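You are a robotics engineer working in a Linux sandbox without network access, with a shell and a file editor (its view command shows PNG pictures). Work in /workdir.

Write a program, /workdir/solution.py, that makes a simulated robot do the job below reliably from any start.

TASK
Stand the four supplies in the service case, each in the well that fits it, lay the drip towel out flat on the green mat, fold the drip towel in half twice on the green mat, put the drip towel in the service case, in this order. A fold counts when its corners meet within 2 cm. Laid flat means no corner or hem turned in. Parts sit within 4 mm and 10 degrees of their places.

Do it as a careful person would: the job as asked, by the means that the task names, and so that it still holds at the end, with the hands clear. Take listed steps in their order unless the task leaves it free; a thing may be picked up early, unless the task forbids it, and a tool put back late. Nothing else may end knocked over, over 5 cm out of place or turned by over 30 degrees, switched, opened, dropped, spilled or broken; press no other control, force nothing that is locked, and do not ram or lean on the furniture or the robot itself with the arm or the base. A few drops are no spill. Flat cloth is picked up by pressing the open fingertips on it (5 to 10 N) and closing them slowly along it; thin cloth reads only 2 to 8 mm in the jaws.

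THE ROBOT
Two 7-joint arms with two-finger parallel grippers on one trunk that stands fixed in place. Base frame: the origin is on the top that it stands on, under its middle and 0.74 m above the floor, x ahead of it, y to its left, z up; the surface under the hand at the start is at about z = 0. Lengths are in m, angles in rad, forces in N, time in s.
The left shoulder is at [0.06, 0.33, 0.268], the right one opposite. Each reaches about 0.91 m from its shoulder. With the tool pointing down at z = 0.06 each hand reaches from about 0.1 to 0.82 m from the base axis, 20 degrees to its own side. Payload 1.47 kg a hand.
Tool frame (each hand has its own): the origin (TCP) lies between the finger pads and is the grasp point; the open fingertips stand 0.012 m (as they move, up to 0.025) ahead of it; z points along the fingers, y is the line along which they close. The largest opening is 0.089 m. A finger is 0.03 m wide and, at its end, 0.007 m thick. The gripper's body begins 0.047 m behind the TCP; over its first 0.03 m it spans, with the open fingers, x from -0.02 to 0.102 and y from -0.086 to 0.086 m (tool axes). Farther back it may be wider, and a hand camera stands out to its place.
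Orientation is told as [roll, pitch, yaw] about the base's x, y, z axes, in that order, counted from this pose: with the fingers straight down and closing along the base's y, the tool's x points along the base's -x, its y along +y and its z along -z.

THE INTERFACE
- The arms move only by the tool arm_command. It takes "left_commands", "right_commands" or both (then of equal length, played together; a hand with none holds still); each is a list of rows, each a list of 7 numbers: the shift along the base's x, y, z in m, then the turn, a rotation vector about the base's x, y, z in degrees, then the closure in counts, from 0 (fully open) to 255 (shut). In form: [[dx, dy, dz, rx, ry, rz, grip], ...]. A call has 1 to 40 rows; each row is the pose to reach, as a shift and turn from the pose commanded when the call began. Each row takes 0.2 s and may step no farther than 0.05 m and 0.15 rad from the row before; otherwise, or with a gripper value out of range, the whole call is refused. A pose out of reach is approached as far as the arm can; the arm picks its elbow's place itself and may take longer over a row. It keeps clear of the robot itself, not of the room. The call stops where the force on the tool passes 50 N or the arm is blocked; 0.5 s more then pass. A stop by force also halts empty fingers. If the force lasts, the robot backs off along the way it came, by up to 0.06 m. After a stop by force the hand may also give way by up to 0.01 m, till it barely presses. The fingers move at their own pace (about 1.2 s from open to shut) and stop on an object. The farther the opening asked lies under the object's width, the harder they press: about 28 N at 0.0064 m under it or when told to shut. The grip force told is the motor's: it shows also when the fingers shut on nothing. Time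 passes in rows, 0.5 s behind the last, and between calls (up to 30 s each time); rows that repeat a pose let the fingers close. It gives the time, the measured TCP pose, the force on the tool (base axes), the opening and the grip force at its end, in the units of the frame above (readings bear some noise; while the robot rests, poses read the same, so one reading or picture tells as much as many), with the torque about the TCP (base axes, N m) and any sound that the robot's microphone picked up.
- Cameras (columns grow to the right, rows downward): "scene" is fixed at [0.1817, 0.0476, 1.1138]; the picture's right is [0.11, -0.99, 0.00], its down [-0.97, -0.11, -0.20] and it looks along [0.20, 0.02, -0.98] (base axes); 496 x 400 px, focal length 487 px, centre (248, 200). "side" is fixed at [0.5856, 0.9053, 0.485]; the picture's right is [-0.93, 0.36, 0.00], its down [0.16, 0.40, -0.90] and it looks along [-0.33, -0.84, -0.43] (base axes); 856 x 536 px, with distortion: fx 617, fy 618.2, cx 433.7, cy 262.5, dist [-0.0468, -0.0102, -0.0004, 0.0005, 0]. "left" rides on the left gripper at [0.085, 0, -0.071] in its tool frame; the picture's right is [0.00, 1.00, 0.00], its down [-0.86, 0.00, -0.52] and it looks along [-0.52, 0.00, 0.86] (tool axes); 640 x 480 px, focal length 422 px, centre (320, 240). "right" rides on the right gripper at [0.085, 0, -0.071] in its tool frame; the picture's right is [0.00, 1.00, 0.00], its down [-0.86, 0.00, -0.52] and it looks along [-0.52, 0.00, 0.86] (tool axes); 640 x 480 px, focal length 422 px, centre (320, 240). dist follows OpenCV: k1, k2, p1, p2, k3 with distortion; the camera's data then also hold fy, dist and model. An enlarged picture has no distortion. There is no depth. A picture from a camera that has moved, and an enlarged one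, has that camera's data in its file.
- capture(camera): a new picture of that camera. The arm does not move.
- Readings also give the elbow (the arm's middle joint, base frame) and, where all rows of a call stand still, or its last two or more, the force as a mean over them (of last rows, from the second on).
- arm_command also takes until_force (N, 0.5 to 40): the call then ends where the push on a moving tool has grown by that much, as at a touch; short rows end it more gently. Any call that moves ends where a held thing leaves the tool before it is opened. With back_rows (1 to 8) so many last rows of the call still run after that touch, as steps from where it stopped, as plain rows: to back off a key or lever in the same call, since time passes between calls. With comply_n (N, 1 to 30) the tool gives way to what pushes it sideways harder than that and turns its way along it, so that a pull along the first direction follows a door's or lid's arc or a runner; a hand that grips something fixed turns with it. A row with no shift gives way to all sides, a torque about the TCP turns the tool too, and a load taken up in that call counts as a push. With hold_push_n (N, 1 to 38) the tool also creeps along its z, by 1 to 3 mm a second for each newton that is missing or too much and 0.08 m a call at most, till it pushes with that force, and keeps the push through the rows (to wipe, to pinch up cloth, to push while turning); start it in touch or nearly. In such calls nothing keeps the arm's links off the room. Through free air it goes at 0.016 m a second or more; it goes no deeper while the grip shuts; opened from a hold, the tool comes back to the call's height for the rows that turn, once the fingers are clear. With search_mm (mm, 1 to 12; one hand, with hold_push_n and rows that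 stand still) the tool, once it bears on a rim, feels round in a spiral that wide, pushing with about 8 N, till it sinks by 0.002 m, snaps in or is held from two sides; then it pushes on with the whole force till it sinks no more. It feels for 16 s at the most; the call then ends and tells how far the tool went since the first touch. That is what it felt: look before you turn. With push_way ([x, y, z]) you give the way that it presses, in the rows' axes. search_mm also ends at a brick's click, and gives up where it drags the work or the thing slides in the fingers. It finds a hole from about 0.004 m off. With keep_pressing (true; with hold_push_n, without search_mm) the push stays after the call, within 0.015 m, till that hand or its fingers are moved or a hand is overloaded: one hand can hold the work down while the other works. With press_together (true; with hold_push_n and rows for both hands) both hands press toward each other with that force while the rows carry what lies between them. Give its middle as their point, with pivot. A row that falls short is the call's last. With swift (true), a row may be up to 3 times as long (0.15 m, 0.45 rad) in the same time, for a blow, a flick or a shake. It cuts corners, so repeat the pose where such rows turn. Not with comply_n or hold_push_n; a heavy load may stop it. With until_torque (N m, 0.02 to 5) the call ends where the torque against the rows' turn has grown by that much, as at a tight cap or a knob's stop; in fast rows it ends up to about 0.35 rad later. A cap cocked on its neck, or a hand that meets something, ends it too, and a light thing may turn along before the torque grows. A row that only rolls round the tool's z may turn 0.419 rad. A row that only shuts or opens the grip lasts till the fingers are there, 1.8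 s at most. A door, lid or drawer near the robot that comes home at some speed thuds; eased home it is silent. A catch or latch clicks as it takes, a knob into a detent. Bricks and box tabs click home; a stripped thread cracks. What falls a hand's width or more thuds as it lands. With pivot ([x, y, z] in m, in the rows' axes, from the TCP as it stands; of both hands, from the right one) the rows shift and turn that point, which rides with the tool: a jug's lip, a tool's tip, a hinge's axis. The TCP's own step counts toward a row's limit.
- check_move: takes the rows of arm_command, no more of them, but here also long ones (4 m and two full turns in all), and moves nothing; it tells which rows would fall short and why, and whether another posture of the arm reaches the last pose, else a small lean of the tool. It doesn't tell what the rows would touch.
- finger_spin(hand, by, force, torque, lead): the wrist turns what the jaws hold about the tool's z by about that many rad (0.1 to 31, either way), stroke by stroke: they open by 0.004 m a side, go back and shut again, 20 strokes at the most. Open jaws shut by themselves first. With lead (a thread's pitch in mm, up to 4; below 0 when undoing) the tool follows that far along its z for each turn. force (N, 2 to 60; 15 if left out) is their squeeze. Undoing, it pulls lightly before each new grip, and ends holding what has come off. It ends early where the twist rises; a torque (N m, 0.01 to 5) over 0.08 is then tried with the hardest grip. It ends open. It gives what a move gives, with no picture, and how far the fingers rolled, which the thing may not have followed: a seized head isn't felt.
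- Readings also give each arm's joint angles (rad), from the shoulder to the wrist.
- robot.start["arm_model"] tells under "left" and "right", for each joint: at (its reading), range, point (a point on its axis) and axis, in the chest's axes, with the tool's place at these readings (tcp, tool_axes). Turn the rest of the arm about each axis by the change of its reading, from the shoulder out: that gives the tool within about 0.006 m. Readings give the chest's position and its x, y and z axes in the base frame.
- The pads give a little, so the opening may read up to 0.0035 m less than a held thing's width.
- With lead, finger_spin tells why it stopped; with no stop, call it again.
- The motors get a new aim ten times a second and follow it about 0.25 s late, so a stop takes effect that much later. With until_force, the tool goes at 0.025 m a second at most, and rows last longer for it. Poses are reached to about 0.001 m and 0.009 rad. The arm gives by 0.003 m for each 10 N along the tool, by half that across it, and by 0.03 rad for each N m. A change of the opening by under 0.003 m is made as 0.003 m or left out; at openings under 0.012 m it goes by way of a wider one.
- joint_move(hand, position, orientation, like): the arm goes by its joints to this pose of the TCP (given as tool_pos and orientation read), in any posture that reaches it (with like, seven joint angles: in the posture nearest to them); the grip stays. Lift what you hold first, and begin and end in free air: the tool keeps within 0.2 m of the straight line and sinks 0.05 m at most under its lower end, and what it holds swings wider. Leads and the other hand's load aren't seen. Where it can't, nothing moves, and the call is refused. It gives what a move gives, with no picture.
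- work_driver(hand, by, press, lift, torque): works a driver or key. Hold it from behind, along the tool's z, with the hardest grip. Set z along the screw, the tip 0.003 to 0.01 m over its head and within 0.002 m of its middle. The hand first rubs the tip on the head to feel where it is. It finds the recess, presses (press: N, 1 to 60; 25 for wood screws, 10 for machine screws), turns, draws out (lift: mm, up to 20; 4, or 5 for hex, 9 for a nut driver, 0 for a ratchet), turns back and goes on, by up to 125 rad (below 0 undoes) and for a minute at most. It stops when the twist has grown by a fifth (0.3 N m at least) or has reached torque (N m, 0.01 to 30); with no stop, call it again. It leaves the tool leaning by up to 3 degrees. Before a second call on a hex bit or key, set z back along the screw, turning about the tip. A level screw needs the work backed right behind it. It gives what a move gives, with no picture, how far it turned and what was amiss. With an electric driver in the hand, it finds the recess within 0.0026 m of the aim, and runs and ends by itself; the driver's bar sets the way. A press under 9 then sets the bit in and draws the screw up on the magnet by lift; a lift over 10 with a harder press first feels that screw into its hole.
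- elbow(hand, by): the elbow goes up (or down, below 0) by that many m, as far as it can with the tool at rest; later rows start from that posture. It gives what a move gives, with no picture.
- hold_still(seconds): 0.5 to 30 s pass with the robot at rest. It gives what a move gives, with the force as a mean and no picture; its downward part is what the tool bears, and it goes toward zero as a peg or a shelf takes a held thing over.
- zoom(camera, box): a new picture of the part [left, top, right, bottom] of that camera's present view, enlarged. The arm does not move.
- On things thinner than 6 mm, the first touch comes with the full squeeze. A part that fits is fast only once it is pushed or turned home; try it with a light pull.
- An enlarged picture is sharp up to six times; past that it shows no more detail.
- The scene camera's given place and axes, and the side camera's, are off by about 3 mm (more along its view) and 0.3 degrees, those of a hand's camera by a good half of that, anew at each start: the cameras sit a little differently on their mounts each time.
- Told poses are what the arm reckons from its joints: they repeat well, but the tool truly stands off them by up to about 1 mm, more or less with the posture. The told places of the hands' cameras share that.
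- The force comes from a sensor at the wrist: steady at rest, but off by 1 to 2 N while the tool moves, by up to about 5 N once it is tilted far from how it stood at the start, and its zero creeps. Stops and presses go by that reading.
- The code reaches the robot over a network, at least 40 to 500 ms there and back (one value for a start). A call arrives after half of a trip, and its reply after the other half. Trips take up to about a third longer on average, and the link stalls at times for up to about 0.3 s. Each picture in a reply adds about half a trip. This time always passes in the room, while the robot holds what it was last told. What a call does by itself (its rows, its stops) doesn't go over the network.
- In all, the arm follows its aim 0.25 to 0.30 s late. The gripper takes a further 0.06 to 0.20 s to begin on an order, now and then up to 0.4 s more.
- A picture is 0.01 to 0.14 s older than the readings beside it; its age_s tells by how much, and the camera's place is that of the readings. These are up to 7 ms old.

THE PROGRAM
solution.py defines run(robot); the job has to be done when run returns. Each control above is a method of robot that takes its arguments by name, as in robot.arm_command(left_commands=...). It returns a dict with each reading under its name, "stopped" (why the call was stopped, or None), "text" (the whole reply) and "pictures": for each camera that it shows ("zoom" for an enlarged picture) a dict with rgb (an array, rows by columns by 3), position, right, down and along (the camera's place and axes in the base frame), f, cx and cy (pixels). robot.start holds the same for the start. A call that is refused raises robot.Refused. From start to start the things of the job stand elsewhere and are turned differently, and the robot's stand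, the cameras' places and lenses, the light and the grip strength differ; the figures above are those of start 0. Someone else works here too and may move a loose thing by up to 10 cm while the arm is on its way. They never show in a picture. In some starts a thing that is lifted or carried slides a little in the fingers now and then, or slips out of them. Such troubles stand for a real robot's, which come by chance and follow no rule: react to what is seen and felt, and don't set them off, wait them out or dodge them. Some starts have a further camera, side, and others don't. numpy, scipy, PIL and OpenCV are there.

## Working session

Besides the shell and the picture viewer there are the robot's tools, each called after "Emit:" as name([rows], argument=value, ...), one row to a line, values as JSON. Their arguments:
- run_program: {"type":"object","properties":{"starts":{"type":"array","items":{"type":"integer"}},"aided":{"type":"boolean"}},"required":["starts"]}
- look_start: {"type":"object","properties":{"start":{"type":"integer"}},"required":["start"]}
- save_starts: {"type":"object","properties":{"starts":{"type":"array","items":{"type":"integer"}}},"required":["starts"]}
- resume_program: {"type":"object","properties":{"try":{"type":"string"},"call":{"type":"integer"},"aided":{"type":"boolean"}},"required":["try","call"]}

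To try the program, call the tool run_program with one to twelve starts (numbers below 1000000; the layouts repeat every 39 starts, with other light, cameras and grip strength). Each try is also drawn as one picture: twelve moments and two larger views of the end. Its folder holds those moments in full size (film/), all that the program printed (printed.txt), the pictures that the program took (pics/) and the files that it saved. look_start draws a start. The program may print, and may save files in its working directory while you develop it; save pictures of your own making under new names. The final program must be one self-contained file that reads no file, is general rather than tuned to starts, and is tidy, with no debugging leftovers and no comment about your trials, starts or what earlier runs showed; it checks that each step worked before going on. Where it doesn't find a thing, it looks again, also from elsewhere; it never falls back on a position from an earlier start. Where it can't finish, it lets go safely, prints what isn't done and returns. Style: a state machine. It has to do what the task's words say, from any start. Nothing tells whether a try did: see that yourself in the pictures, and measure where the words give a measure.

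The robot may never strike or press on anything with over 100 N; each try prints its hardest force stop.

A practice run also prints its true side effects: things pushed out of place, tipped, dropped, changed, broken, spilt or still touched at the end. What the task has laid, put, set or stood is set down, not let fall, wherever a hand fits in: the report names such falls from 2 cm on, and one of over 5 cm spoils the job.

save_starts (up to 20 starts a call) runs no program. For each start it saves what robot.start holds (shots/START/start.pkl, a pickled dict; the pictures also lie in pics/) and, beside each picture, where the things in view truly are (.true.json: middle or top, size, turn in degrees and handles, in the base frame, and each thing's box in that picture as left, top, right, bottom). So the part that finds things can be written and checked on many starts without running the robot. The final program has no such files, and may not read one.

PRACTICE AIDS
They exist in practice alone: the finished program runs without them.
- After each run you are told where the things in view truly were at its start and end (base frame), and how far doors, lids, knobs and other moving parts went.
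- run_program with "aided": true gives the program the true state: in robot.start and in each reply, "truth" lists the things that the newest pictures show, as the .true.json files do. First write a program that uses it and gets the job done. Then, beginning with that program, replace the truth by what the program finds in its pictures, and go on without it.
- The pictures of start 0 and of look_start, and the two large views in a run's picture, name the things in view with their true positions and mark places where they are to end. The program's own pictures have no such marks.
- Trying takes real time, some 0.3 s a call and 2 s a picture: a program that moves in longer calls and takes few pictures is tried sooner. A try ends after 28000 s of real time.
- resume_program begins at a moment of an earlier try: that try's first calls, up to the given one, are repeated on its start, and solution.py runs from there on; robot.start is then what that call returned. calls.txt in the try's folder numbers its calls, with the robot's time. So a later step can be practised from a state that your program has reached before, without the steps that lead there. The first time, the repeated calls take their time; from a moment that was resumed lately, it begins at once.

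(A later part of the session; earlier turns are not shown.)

```bash
cd /workdir; cmp solution.py dev/final_047.py && echo same; wc solution.py; ls runs/047_start516522; head -c 7000 runs/047_start516522/printed.txt
```

```text
same
  2058  11805 102664 solution.py
calls.txt
film
film.png
pics
printed.txt
solution.py
Setback in FLATTEN: the towel is not in the fingers.
Setback in INSPECT: the towel is not in view.
Setback in INSPECT: the towel is not in view.
Setback in FLATTEN: neither hand reaches the towel.
Setback in INSPECT: the towel is not in view.
Setback in INSPECT: the towel is not in view.
Setback in FLATTEN: neither hand reaches the towel.
Setback in INSPECT: the towel is not in view.
Setback in INSPECT: the towel is not in view.
Setback in FLATTEN: neither hand reaches the towel.
Setback in INSPECT: the towel is not in view.
Setback in INSPECT: the towel is not in view.
Setback in FLATTEN: neither hand reaches the towel.
Setback in INSPECT: the towel is not in view.
Setback in INSPECT: the towel is not in view.
Setback in FLATTEN: neither hand reaches the towel.
Setback in INSPECT: the towel is not in view.
Setback in INSPECT: the towel is not in view.
Setback in FLATTEN: neither hand reaches the towel.
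Setback in INSPECT: the towel is not in view.
Setback in INSPECT: the towel is not in view.
Setback in FLATTEN: neither hand reaches the towel.
Setback in INSPECT: the towel is not in view.
Setback in INSPECT: the towel is not in view.
Setback in FLATTEN: neither hand reaches the towel.
Setback in INSPECT: the towel is not in view.
Setback in INSPECT: the towel is not in view.
Setback in FLATTEN: neither hand reaches the towel.
Setback in INSPECT: the towel is not in view.
Setback in INSPECT: the towel is not in view.
Setback in FLATTEN: neither hand reaches the towel.
Setback in INSPECT: the towel is not in view.
Setback in INSPECT: the towel is not in view.
Setback in FLATTEN: neither hand reaches the towel.
Setback in INSPECT: the towel is not in view.
Setback in INSPECT: the towel is not in view.
Setback in FLATTEN: neither hand reaches the towel.
Setback in INSPECT: the towel is not in view.
Setback in INSPECT: the towel is not in view.
Setback in FLATTEN: neither hand reaches the towel.
Setback in INSPECT: the towel is not in view.
Setback in INSPECT: the towel is not in view.
Setback in FLATTEN: neither hand reaches the towel.
Setback in INSPECT: the towel is not in view.
Setback in INSPECT: the towel is not in view.
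Setback in FLATTEN: neither hand reaches the towel.
Setback in INSPECT: the towel is not in view.
Setback in INSPECT: the towel is not in view.
Setback in FLATTEN: neither hand reaches the towel.
Setback in INSPECT: the towel is not in view.
Setback in INSPECT: the towel is not in view.
Setback in FLATTEN: neither hand reaches the towel.
Setback in INSPECT: the towel is not in view.
Setback in INSPECT: the towel is not in view.
Setback in FLATTEN: neither hand reaches the towel.
Setback in INSPECT: the towel is not in view.
Setback in INSPECT: the towel is not in view.
Setback in FLATTEN: neither hand reaches the towel.
Setback in INSPECT: the towel is not in view.
Setback in INSPECT: the towel is not in view.
Setback in FLATTEN: neither hand reaches the towel.
Setback in INSPECT: the towel is not in view.
Setback in INSPECT: the towel is not in view.
Setback in FLATTEN: neither hand reaches the towel.
Setback in INSPECT: the towel is not in view.
Setback in INSPECT: the towel is not in view.
Setback in FLATTEN: neither hand reaches the towel.
Setback in INSPECT: the towel is not in view.
Setback in INSPECT: the towel is not in view.
Setback in FLATTEN: neither hand reaches the towel.
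Setback in INSPECT: the towel is not in view.
Setback in INSPECT: the towel is not in view.
Setback in FLATTEN: neither hand reaches the towel.
Setback in INSPECT: the towel is not in view.
Setback in INSPECT: the towel is not in view.
Setback in FLATTEN: neither hand reaches the towel.
Setback in INSPECT: the towel is not in view.
Setback in INSPECT: the towel is not in view.
Setback in FLATTEN: neither hand reaches the towel.
Setback in INSPECT: the towel is not in view.
Setback in INSPECT: the towel is not in view.
Setback in FLATTEN: neither hand reaches the towel.
Setback in INSPECT: the towel is not in view.
Setback in INSPECT: the towel is not in view.
Setback in FLATTEN: neither hand reaches the towel.
Setback in INSPECT: the towel is not in view.
Setback in INSPECT: the towel is not in view.
Setback in FLATTEN: neither hand reaches the towel.
Setback in INSPECT: the towel is not in view.
Setback in INSPECT: the towel is not in view.
Setback in FLATTEN: neither hand reaches the towel.
Not done: lay the towel flat; fold it once; fold it again; put it in the case.
```

```bash
cd /workdir; ls runs | grep 047; cat runs/047_start516522/calls.txt | head -150
```

```text
042_start390472
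043_start804766
047_start115487
047_start238301
047_start306943
047_start358082
047_start487980
047_start516522
047_start60599
047_start668634
047_start677912
047_start797034
047_start839465
047_start886591
1 0.2 s capture
2 3.4 s joint_move
3 6.2 s joint_move
4 7.4 s hold_still
5 7.6 s capture
6 7.8 s capture
7 10.4 s joint_move
8 15.0 s joint_move
9 16.1 s hold_still
10 16.3 s capture
11 18.8 s joint_move
12 20.0 s hold_still
13 20.1 s capture
14 25.5 s joint_move
15 30.1 s joint_move
16 31.3 s hold_still
17 31.4 s capture
18 33.7 s joint_move
19 34.8 s hold_still
20 35.0 s capture
21 41.4 s joint_move
22 43.0 s joint_move
23 44.1 s hold_still
24 44.3 s capture
25 50.7 s joint_move
26 51.9 s arm_command
27 53.1 s hold_still
28 53.3 s capture
29 56.4 s arm_command
30 57.5 s hold_still
31 57.7 s capture
32 61.6 s arm_command
33 63.0 s arm_command
34 65.7 s arm_command
35 69.0 s arm_command
36 70.6 s arm_command
37 72.1 s arm_command
38 72.9 s arm_command
39 74.2 s arm_command
40 77.3 s arm_command
41 78.4 s arm_command
42 79.8 s arm_command
43 81.5 s arm_command
44 83.6 s joint_move
45 85.5 s arm_command
46 86.6 s hold_still
47 86.8 s capture
48 92.5 s joint_move
49 94.3 s arm_command
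50 95.5 s hold_still
51 95.7 s capture
52 98.3 s arm_command
53 99.6 s hold_still
54 99.8 s capture
55 103.6 s arm_command
56 105.1 s arm_command
57 107.8 s arm_command
58 111.1 s arm_command
59 112.2 s arm_command
60 113.5 s arm_command
61 114.4 s arm_command
62 115.9 s arm_command
63 119.1 s arm_command
64 120.1 s arm_command
65 121.6 s arm_command
66 122.9 s arm_command
67 128.1 s joint_move
68 129.7 s arm_command
69 130.9 s hold_still
70 131.1 s capture
71 137.0 s joint_move
72 138.8 s arm_command
73 140.0 s hold_still
74 140.1 s capture
75 143.2 s arm_command
76 144.3 s hold_still
77 144.5 s capture
78 148.4 s arm_command
79 149.9 s arm_command
80 154.1 s arm_command
81 157.5 s arm_command
82 159.1 s arm_command
83 160.3 s arm_command
84 161.2 s arm_command
85 162.7 s arm_command
86 165.8 s arm_command
87 167.0 s arm_command
88 168.5 s arm_command
89 170.0 s arm_command
90 175.1 s joint_move
91 177.2 s arm_command
92 178.3 s hold_still
93 178.5 s capture
94 184.2 s joint_move
95 186.0 s arm_command
96 187.2 s hold_still
97 187.3 s capture
98 190.4 s arm_command
99 191.5 s hold_still
100 191.7 s capture
101 195.6 s arm_command
102 197.1 s arm_command
103 201.1 s arm_command
104 204.5 s arm_command
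105 205.7 s arm_command
106 207.0 s arm_command
107 208.1 s arm_command
108 209.6 s arm_command
109 212.9 s arm_command
110 214.1 s arm_command
111 215.6 s arm_command
112 217.1 s arm_command
113 220.3 s joint_move
114 222.0 s arm_command
115 223.2 s hold_still
116 223.3 s capture
117 227.0 s joint_move
118 228.7 s joint_move
119 229.9 s hold_still
120 230.0 s capture
121 230.3 s capture
122 234.7 s joint_move
123 239.9 s joint_move
124 241.2 s arm_command
125 242.8 s arm_command
126 249.5 s arm_command
127 250.6 s arm_command
128 255.1 s arm_command
129 259.8 s arm_command
130 261.3 s arm_command
131 263.5 s arm_command
132 265.3 s joint_move
133 267.3 s joint_move
134 269.0 s arm_command
135 270.1 s hold_still
136 270.3 s capture
137 270.6 s capture
138 276.8 s joint_move
139 279.0 s joint_move
140 280.5 s arm_command
141 282.3 s arm_command
142 289.0 s arm_command
143 290.1 s arm_command
144 294.0 s arm_command
145 299.0 s arm_command
146 300.5 s arm_command
147 302.0 s arm_command
148 304.8 s joint_move
149 307.4 s joint_move
150 309.1 s arm_command
```

View /workdir/runs/047_start516522/film.png

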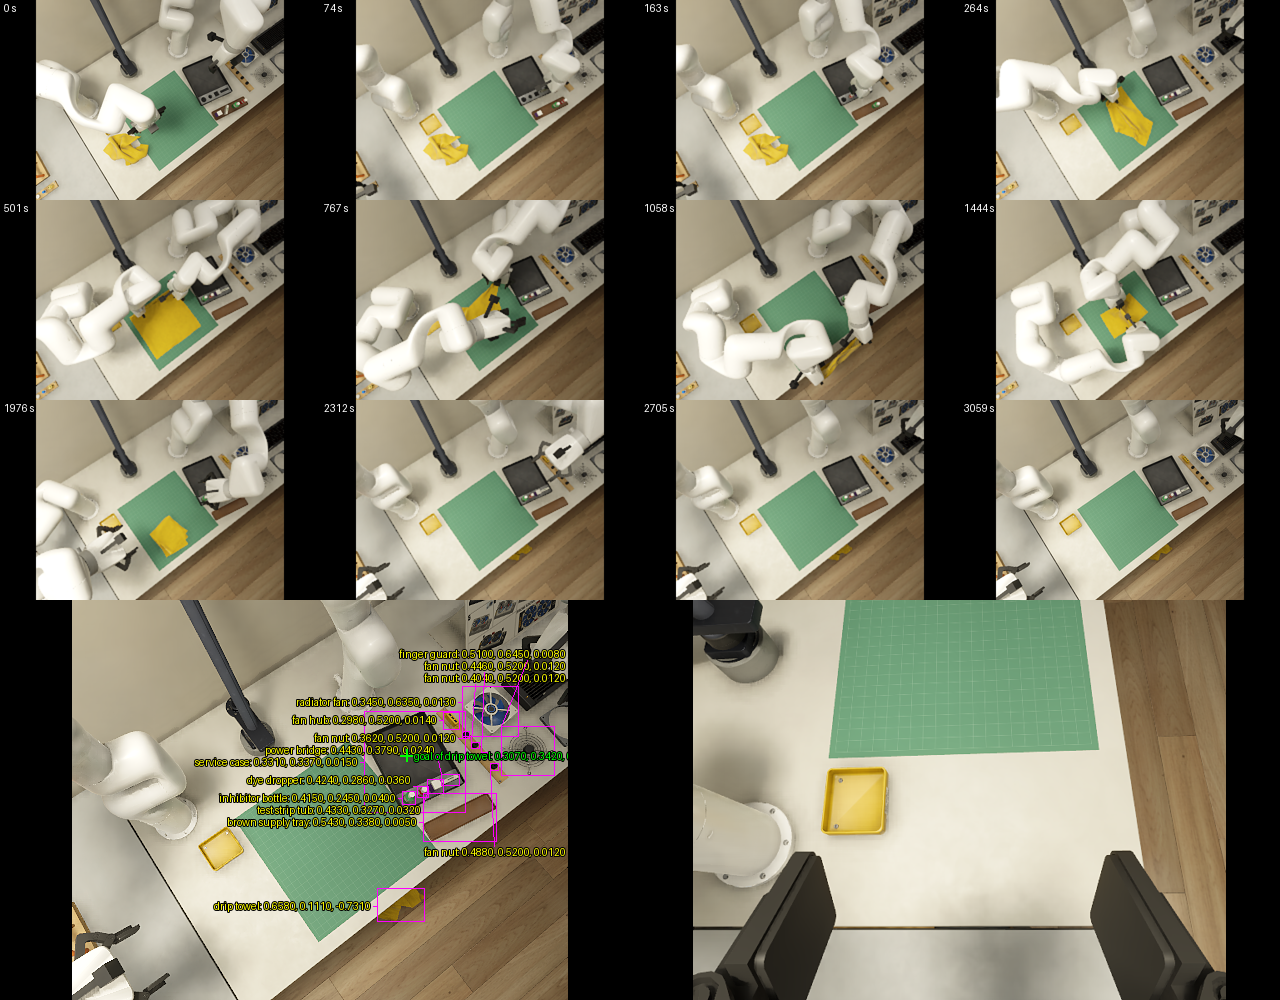

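```bash
cd /workdir; sed -n 150,330p runs/047_start516522/calls.txt | tr '\n' ';'; echo; ls runs/047_start516522/pics | head -100; cat dev/rp.py
```

```text
150 309.1 s arm_command;151 310.2 s hold_still;152 310.4 s capture;153 310.6 s capture;154 315.2 s joint_move;155 319.4 s joint_move;156 321.2 s arm_command;157 323.0 s arm_command;158 325.7 s arm_command;159 327.0 s arm_command;160 330.9 s arm_command;161 335.5 s arm_command;162 338.4 s arm_command;163 340.1 s arm_command;164 342.3 s joint_move;165 343.4 s joint_move;166 344.9 s arm_command;167 346.6 s arm_command;168 350.4 s arm_command;169 351.9 s arm_command;170 353.9 s joint_move;171 355.5 s joint_move;172 361.6 s joint_move;173 362.8 s hold_still;174 362.9 s capture;175 363.1 s capture;176 367.8 s joint_move;177 372.6 s joint_move;178 374.1 s arm_command;179 375.9 s arm_command;180 378.6 s arm_command;181 380.5 s arm_command;182 383.8 s arm_command;183 388.3 s arm_command;184 391.1 s arm_command;185 392.5 s arm_command;186 394.7 s joint_move;187 395.9 s joint_move;188 397.1 s arm_command;189 399.0 s arm_command;190 402.9 s arm_command;191 404.4 s arm_command;192 406.7 s joint_move;193 412.3 s joint_move;194 413.6 s hold_still;195 413.7 s capture;196 414.0 s capture;197 420.8 s joint_move;198 422.8 s joint_move;199 425.5 s joint_move;200 427.3 s arm_command;201 429.0 s arm_command;202 431.9 s arm_command;203 432.9 s arm_command;204 438.2 s arm_command;205 442.5 s arm_command;206 445.1 s arm_command;207 447.6 s arm_command;208 449.8 s joint_move;209 452.4 s joint_move;210 454.2 s arm_command;211 455.9 s arm_command;212 459.8 s arm_command;213 461.3 s arm_command;214 463.3 s joint_move;215 466.8 s joint_move;216 468.0 s hold_still;217 468.1 s capture;218 468.4 s capture;219 473.3 s joint_move;220 475.5 s joint_move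;221 477.5 s joint_move;222 478.9 s arm_command;223 480.6 s arm_command;224 483.3 s arm_command;225 484.6 s arm_command;226 489.5 s arm_command;227 494.0 s arm_command;228 496.4 s arm_command;229 497.9 s arm_command;230 500.6 s joint_move;231 501.7 s joint_move;232 503.7 s arm_command;233 505.5 s arm_command;234 509.4 s arm_command;235 511.6 s arm_command;236 513.6 s joint_move;237 517.4 s joint_move;238 518.6 s hold_still;239 518.7 s capture;240 519.0 s capture;241 523.2 s joint_move;242 527.5 s joint_move;243 529.0 s arm_command;244 530.6 s arm_command;245 537.3 s arm_command;246 538.4 s arm_command;247 542.1 s arm_command;248 546.0 s arm_command;249 547.5 s arm_command;250 549.2 s arm_command;251 551.7 s joint_move;252 555.8 s joint_move;253 557.5 s arm_command;254 558.6 s hold_still;255 558.8 s capture;256 559.0 s capture;257 570.5 s joint_move;258 573.4 s joint_move;259 575.2 s arm_command;260 576.9 s arm_command;261 580.2 s arm_command;262 581.3 s arm_command;263 583.0 s arm_command;264 584.6 s arm_command;265 590.3 s arm_command;266 595.0 s arm_command;267 598.2 s arm_command;268 599.7 s arm_command;269 601.4 s arm_command;270 604.6 s joint_move;271 607.4 s joint_move;272 609.3 s arm_command;273 610.5 s hold_still;274 610.7 s capture;275 610.9 s capture;276 614.0 s joint_move;277 615.2 s hold_still;278 615.3 s capture;279 617.9 s joint_move;280 622.5 s joint_move;281 624.7 s arm_command;282 626.6 s arm_command;283 630.1 s arm_command;284 631.4 s arm_command;285 632.3 s arm_command;286 633.2 s arm_command;287 638.4 s arm_command;288 641.7 s arm_command;289 642.9 s arm_command;290 645.4 s arm_command;291 648.1 s joint_move;292 650.0 s arm_command;293 651.2 s hold_still;294 651.4 s capture;295 653.2 s joint_move;296 654.1 s arm_command;297 655.2 s hold_still;298 655.4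 s capture;299 659.1 s joint_move;300 660.7 s joint_move;301 662.0 s hold_still;302 662.1 s capture;303 662.4 s capture;304 665.0 s joint_move;305 666.1 s hold_still;306 666.3 s capture;307 669.8 s joint_move;308 676.5 s joint_move;309 679.0 s joint_move;310 680.5 s arm_command;311 682.2 s arm_command;312 688.9 s arm_command;313 690.0 s arm_command;314 695.7 s arm_command;315 700.8 s arm_command;316 702.0 s arm_command;317 703.5 s arm_command;318 706.4 s joint_move;319 709.8 s joint_move;320 711.7 s arm_command;321 712.8 s hold_still;322 713.0 s capture;323 713.2 s capture;324 719.7 s joint_move;325 725.0 s joint_move;326 726.9 s joint_move;327 728.2 s arm_command;328 729.9 s arm_command;329 732.7 s arm_command;330 733.9 s arm_command;
000_left.json
000_left.png
000_right.json
000_right.png
000_scene.json
000_scene.png
000_side.json
000_side.png
001_scene.json
001_scene.png
006_left.json
006_left.png
007_right.json
007_right.png
012_left.json
012_left.png
016_left.json
016_left.png
022_right.json
022_right.png
025_right.json
025_right.png
030_left.json
030_left.png
035_left.json
035_left.png
039_left.json
039_left.png
060_left.json
060_left.png
065_left.json
065_left.png
069_left.json
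069_left.png
089_left.json
089_left.png
094_left.json
094_left.png
098_left.json
098_left.png
1002_left.json
1002_left.png
1003_right.json
1003_right.png
1007_left.json
1007_left.png
1008_right.json
1008_right.png
1012_left.json
1012_left.png
1013_right.json
1013_right.png
1019_left.json
1019_left.png
1020_right.json
1020_right.png
1024_left.json
1024_left.png
1025_right.json
1025_right.png
1029_left.json
1029_left.png
1030_right.json
1030_right.png
1035_left.json
1035_left.png
1036_right.json
1036_right.png
1040_left.json
1040_left.png
1041_right.json
1041_right.png
1045_left.json
1045_left.png
1046_right.json
1046_right.png
1051_left.json
1051_left.png
1052_right.json
1052_right.png
1056_left.json
1056_left.png
1057_right.json
1057_right.png
1061_left.json
1061_left.png
1062_right.json
1062_right.png
1067_left.json
1067_left.png
1068_right.json
1068_right.png
1072_left.json
1072_left.png
1073_right.json
1073_right.png
1077_left.json
1077_left.png
1078_right.json
1078_right.png
"""replay inspections of an unaided run: rp.py RUNDIR -> montage + metrics"""
import sys,glob,re,json,os,pickle
sys.path.insert(0,'/workdir/dev')
import core
from core import *
core.log=lambda *a:None
def view_of(f,mount=None):
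    d=json.load(open(f[:-4]+'.json')); d['rgb']=cv2.imread(f)[...,::-1]; v=View(d)
    s,c=np.sin(CAMERA_PITCH),np.cos(CAMERA_PITCH)
    A=np.array([[0,1,0],[-c,0,-s],[-s,0,c]]); R=Rotation.from_matrix(v.axes.T@A).as_matrix(); pose=Pose(v.eye-R@CAMERA_MOUNT,R)
    if mount is not None: v=v.remounted(mount)
    v.mask_fingers(pose,0.0887); return v
class FB:
    def __init__(s): s.obstacles={}
def setup(d):
    fs=sorted((int(os.path.basename(f).split('_')[0]),f) for f in glob.glob(d+'/pics/*.png') if f.endswith(('left.png','right.png')))
    fs=[x for x in fs if x[0]>0]
    cache=d+'/cal.pkl'
    if os.path.exists(cache): mounts,mat=pickle.load(open(cache,'rb'))
    else:
        looks={h:[view_of(f) for n,f in fs[:6] if f.endswith(h+'.png')] for h in HANDS}
        mounts,mat=calibrate(looks,find_mat([looks[h][0] for h in HANDS])); pickle.dump((mounts,tuple(mat)),open(cache,'wb'))
    mat=Square(*mat); w=TowelWork(FB()); w.mat=mat
    fs=fs[6:]; ev=[]; i=0
    while i<len(fs):
        if i+1<len(fs) and fs[i+1][0]==fs[i][0]+1 and fs[i+1][1].endswith('right.png'): ev.append((fs[i][0],[fs[i][1],fs[i+1][1]])); i+=2
        else: ev.append((fs[i][0],[fs[i][1]])); i+=1
    first=[k for k,e in enumerate(ev) if len(e[1])==2][0]
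    return w,mounts,ev[first:]
def views_of(files,mounts): return [view_of(f,mounts['left' if f.endswith('left.png') else 'right']) for f in files]
def topview(vs,c,r=0.22,cell=0.0018):
    g=np.arange(r,-r,-cell); P=np.dstack([c[0]+g[:,None]+0*g,c[1]+g+0*g[:,None],np.full((len(g),len(g)),0.003)])
    acc=np.zeros(P.shape,np.float32); wt=np.zeros(P.shape[:2],np.float32)
    for v in vs: k=v.sees(P); acc+=v.sample(v.rgb,P)*k[...,None]; wt+=k
    return np.ascontiguousarray((acc/np.maximum(wt,1)[...,None]).astype(np.uint8)[...,::-1])
def metrics(o):
    gaps=np.linalg.norm(o.points[:,None]-o.box.corners(),axis=2).min(0)
    return o.area/TOWEL**2,o.box.size*1000,gaps*1000,-o.box.beyond(o.points).min()*1000
if __name__=='__main__':
    d=sys.argv[1]; w,mounts,ev=setup(d); ims=[]; folds=None; lines=[]
    for n,files in ev:
        vs=views_of(files,mounts)
        try: o,whole=w.outline(vs)
        except Setback: o=None
        if len(files)==1:
            if o is None or not whole or abs(o.area/TOWEL**2-0.27)>0.06 or w.mat.beyond(o.centre)<0: continue
            a,s,g,dn=metrics(o); t=f'CASE {s.round()} g{g.round()} d{dn:.0f} L{sharpest_line(vs[0],o):.1f}'; lab='case'; folds=None
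            im=topview(vs,o.centre,0.11,0.0009)
        elif o is None: t='none'; lab='none'; im=topview(vs,w.mat.centre)
        else:
            a,s,g,dn=metrics(o); off=w.mat.beyond(o.points).max(); on=off<0.008
            if on and a>0.967 and o.fills(vec(TOWEL,TOWEL),0.006,0.014,0.0165): folds=0
            elif on and folds in(0,1) and o.fills(STRIP_SIZE,0.006,0.008,0.019): folds=1
            elif on and folds in(1,2) and o.fills(FOLDED_SIZE,0.008,(0.008,0.0125),0.0138): folds=2
            else: folds=None
            t=f'{a:.3f} {s.round()} g{g.round()} d{dn:.0f} off{off*1000:.0f} -> {folds}'; lab=f'{a:.2f} {folds if folds is not None else ""}'
            im=topview(vs,w.mat.centre) if a>0.3 or w.mat.beyond(o.centre)>0 else topview(vs,o.centre,0.11,0.0009)
        im=cv2.resize(im,(244,244)); cv2.putText(im,f'{n} {lab}',(3,16),0,0.55,(0,0,255),2); ims.append(im); lines.append(f'{n}: {t}')
    if len(sys.argv)>2: print('\n'.join(lines))
    open(d+'/rp.txt','w').write('\n'.join(lines)+'\n')
    for k in range(0,len(ims),40):
        part=ims[k:k+40]; part+=[0*ims[0]]*(-len(part)%8)
        cv2.imwrite(f'{d}/rp{k//40}.png',np.vstack([np.hstack(part[i:i+8]) for i in range(0,len(part),8)]))
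```

```bash
cd /workdir; timeout 500 python3 dev/rp.py runs/047_start516522 v | head -70
```

```text
148: 0.263 [232. 170.] g[31. 52. 22. 50.] d74 off187 -> None
167: 0.497 [359. 197.] g[58.  5. 67. 71.] d61 off-20 -> None
186: 0.547 [232. 336.] g[51. 21. 58. 57.] d59 off-0 -> None
210: 0.884 [304. 315.] g[ 6. 39. 20.  6.] d36 off-11 -> None
234: 0.903 [319. 308.] g[80.  6.  7.  2.] d58 off38 -> None
258: 0.971 [315. 319.] g[16.  2. 20.  3.] d14 off-40 -> None
282: 0.977 [316. 316.] g[ 9. 14. 11.  3.] d16 off-10 -> 0
300: 0.502 [162. 318.] g[7. 3. 7. 6.] d6 off-37 -> 1
320: 0.262 [167. 162.] g[6. 5. 8. 9.] d7 off-33 -> 2
346: CASE [176. 170.] g[17.  7.  7. 16.] d15 L5.8
350: 0.272 [176. 165.] g[17.  6.  4. 15.] d15 off220 -> None
371: 0.329 [388. 124.] g[ 9. 23. 57. 74.] d52 off-19 -> None
389: 0.557 [287. 306.] g[ 16.   9. 137.  15.] d122 off4 -> None
414: 0.649 [341. 278.] g[95. 13. 25.  5.] d87 off38 -> None
440: 0.984 [319. 319.] g[23.  2. 12.  2.] d17 off-37 -> None
463: 0.968 [315. 319.] g[16.  3.  7.  4.] d15 off4 -> 0
485: 0.973 [314. 321.] g[21.  2. 19.  3.] d14 off-28 -> None
508: 0.981 [323. 316.] g[15.  1.  9.  4.] d12 off-32 -> 0
525: 0.499 [161. 321.] g[ 5.  6. 11.  6.] d9 off-37 -> 1
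545: 0.263 [167. 163.] g[ 8.  8.  6. 12.] d9 off-29 -> 2
569: CASE [174. 174.] g[17.  5. 11. 19.] d14 L4.2
573: 0.274 [174. 169.] g[17.  6. 11. 17.] d14 off212 -> None
594: 0.456 [309. 163.] g[ 9. 53. 10. 15.] d38 off-23 -> None
612: 0.766 [314. 306.] g[  3.  34. 118.  27.] d87 off14 -> None
635: 0.989 [317. 318.] g[ 7.  2.  4. 14.] d10 off17 -> None
656: 1.004 [318. 324.] g[10.  5.  9.  5.] d9 off-29 -> 0
673: 0.503 [159. 317.] g[4. 4. 5. 3.] d3 off-37 -> 1
702: 0.259 [167. 168.] g[ 3.  8. 17. 19.] d13 off-34 -> None
718: 0.316 [256. 179.] g[11. 58. 46. 77.] d56 off-37 -> None
735: 0.483 [315. 160.] g[ 4. 12.  7. 24.] d17 off-16 -> None
752: 0.976 [316. 317.] g[ 7.  8. 20.  3.] d17 off-28 -> None
774: 0.986 [319. 315.] g[ 5. 16.  2.  8.] d13 off-10 -> 0
790: 0.501 [159. 319.] g[ 4.  5. 15.  5.] d11 off-33 -> 1
818: 0.283 [182. 183.] g[ 2. 23. 30. 23.] d24 off-11 -> None
834: 0.572 [398. 195.] g[56. 74.  4. 63.] d54 off24 -> None
852: 0.816 [315. 315.] g[ 10.   6. 131.   7.] d93 off34 -> None
873: 0.990 [318. 320.] g[17.  2. 10.  7.] d13 off-37 -> None
890: 0.498 [161. 317.] g[6. 5. 6. 6.] d7 off-37 -> None
918: 0.288 [192. 187.] g[37. 37. 26. 12.] d30 off-20 -> None
937: 0.206 [198. 133.] g[21. 31. 47. 14.] d43 off-63 -> None
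952: 0.233 [196. 148.] g[22. 32. 50. 23.] d40 off-78 -> None
969: 0.310 [235. 192.] g[30. 37. 39. 88.] d68 off-27 -> None
986: none
991: none
996: 0.174 [168. 123.] g[ 5. 13.  1. 24.] d39 off605 -> None
1002: none
1007: none
1012: 0.172 [167. 122.] g[ 5. 13.  1. 23.] d39 off605 -> None
1019: none
1024: none
1029: 0.174 [166. 123.] g[ 5. 12.  1. 22.] d38 off605 -> None
1035: none
1040: none
1045: 0.173 [167. 123.] g[ 4. 13.  1. 22.] d38 off605 -> None
1051: none
1056: none
1061: 0.173 [166. 123.] g[ 4. 12.  1. 22.] d38 off605 -> None
1067: none
1072: none
1077: 0.174 [166. 123.] g[ 3. 12.  1. 23.] d38 off605 -> None
1084: none
1089: none
1094: 0.175 [167. 123.] g[ 4. 13.  1. 22.] d39 off605 -> None
1100: none
1105: none
1110: 0.174 [167. 123.] g[ 6. 13.  1. 22.] d38 off605 -> None
1116: none
1121: none
1126: 0.174 [166. 123.] g[ 5. 12.  1. 21.] d38 off605 -> None
1132: none
```

```bash
cd /workdir; awk '$2>1900 && $2<2340' runs/047_start516522/calls.txt | tr '\n' ';'; echo; grep -n "not in the fingers" solution.py; ls src
```

```text
819 1901.3 s arm_command;820 1902.5 s hold_still;821 1902.6 s capture;822 1902.9 s capture;823 1915.4 s joint_move;824 1919.2 s joint_move;825 1921.1 s joint_move;826 1922.5 s arm_command;827 1924.2 s arm_command;828 1927.9 s arm_command;829 1929.0 s arm_command;830 1930.5 s arm_command;831 1932.1 s arm_command;832 1935.0 s arm_command;833 1936.0 s arm_command;834 1938.3 s arm_command;835 1939.2 s arm_command;836 1940.9 s arm_command;837 1942.3 s arm_command;838 1943.2 s arm_command;839 1946.5 s arm_command;840 1951.8 s arm_command;841 1955.0 s arm_command;842 1956.5 s arm_command;843 1959.5 s arm_command;844 1962.3 s arm_command;845 1967.0 s joint_move;846 1970.2 s joint_move;847 1971.8 s arm_command;848 1973.0 s hold_still;849 1973.2 s capture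;850 1973.4 s capture;851 1976.4 s joint_move;852 1979.6 s joint_move;853 1984.0 s joint_move;854 1986.9 s joint_move;855 1988.4 s arm_command;856 1990.1 s arm_command;857 1992.8 s arm_command;858 1993.8 s arm_command;859 1999.4 s arm_command;860 2004.5 s arm_command;861 2006.0 s arm_command;862 2007.5 s arm_command;863 2010.0 s joint_move;864 2015.9 s joint_move;865 2017.7 s arm_command;866 2018.9 s hold_still;867 2019.0 s capture;868 2019.3 s capture;869 2022.7 s joint_move;870 2028.5 s joint_move;871 2029.9 s arm_command;872 2031.6 s arm_command;873 2034.3 s arm_command;874 2035.3 s arm_command;875 2036.4 s arm_command;876 2037.9 s arm_command;877 2040.0 s arm_command;878 2041.7 s joint_move;879 2043.9 s joint_move;880 2046.6 s arm_command;881 2047.7 s hold_still;882 2047.8 s capture;883 2048.1 s capture;884 2051.5 s joint_move;885 2059.1 s joint_move;886 2060.6 s arm_command;887 2062.2 s arm_command;888 2065.9 s arm_command;889 2067.1 s arm_command;890 2071.2 s arm_command;891 2076.2 s arm_command;892 2077.7 s arm_command;893 2079.2 s arm_command;894 2081.7 s joint_move;895 2086.3 s joint_move;896 2088.0 s arm_command;897 2089.2 s hold_still;898 2089.3 s capture;899 2089.6 s capture;900 2092.0 s joint_move;901 2097.7 s joint_move;902 2099.7 s arm_command;903 2101.3 s arm_command;904 2104.2 s arm_command;905 2105.5 s arm_command;906 2110.2 s arm_command;907 2111.1 s arm_command;908 2116.1 s arm_command;909 2117.6 s arm_command;910 2119.1 s arm_command;911 2120.8 s joint_move;912 2125.2 s joint_move;913 2127.1 s arm_command;914 2128.2 s hold_still;915 2128.4 s capture;916 2128.6 s capture;917 2131.8 s joint_move;918 2134.2 s joint_move;919 2135.4 s hold_still;920 2135.5 s capture;921 2135.8 s capture;922 2138.2 s joint_move;923 2141.9 s joint_move;924 2143.0 s hold_still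;925 2143.2 s capture;926 2143.4 s capture;927 2146.8 s joint_move;928 2158.9 s joint_move;929 2161.3 s joint_move;930 2162.4 s hold_still;931 2162.6 s capture;932 2162.8 s capture;933 2166.1 s joint_move;934 2168.4 s joint_move;935 2169.6 s hold_still;936 2169.8 s capture;937 2170.0 s capture;938 2173.2 s joint_move;939 2176.9 s joint_move;940 2178.0 s hold_still;941 2178.2 s capture;942 2178.5 s capture;943 2182.0 s joint_move;944 2191.4 s joint_move;945 2194.1 s joint_move;946 2195.2 s hold_still;947 2195.4 s capture;948 2195.7 s capture;949 2200.1 s joint_move;950 2202.5 s joint_move;951 2203.7 s hold_still;952 2203.8 s capture;953 2204.1 s capture;954 2207.1 s joint_move;955 2209.3 s joint_move;956 2210.5 s hold_still;957 2210.7 s capture;958 2210.9 s capture;959 2214.0 s joint_move;960 2223.6 s joint_move;961 2225.9 s joint_move;962 2227.0 s hold_still;963 2227.2 s capture;964 2227.5 s capture;965 2230.6 s joint_move;966 2232.9 s joint_move;967 2234.1 s hold_still;968 2234.2 s capture;969 2234.5 s capture;970 2237.6 s joint_move;971 2239.8 s joint_move;972 2240.9 s hold_still;973 2241.1 s capture;974 2241.3 s capture;975 2245.2 s joint_move;976 2254.0 s joint_move;977 2256.2 s joint_move;978 2257.3 s hold_still;979 2257.5 s capture;980 2257.7 s capture;981 2261.8 s joint_move;982 2263.5 s joint_move;983 2264.7 s hold_still;984 2264.9 s capture;985 2265.1 s capture;986 2267.6 s joint_move;987 2270.1 s joint_move;988 2271.2 s hold_still;989 2271.4 s capture;990 2271.6 s capture;991 2275.7 s joint_move;992 2283.8 s joint_move;993 2285.8 s joint_move;994 2287.0 s hold_still;995 2287.1 s capture;996 2287.4 s capture;997 2290.4 s joint_move;998 2292.1 s joint_move;999 2293.3 s hold_still;1000 2293.5 s capture;1001 2293.7 s capture;1002 2296.2 s joint_move;1003 2299.1 s joint_move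;1004 2300.3 s hold_still;1005 2300.4 s capture;1006 2300.8 s capture;1007 2303.9 s joint_move;1008 2311.7 s joint_move;1009 2315.0 s joint_move;1010 2316.2 s hold_still;1011 2316.3 s capture;1012 2316.6 s capture;1013 2319.1 s joint_move;1014 2321.5 s joint_move;1015 2322.6 s hold_still;1016 2322.8 s capture;1017 2323.0 s capture;1018 2326.3 s joint_move;1019 2328.9 s joint_move;1020 2330.1 s hold_still;1021 2330.2 s capture;1022 2330.5 s capture;1023 2334.5 s joint_move;
1698:            raise Setback("the towel is not in the fingers")
a_geometry.py
b_arm.py
c_body.py
d_vision.py
e_models.py
f_supplies.py
g_towel.py
h_job.py
```

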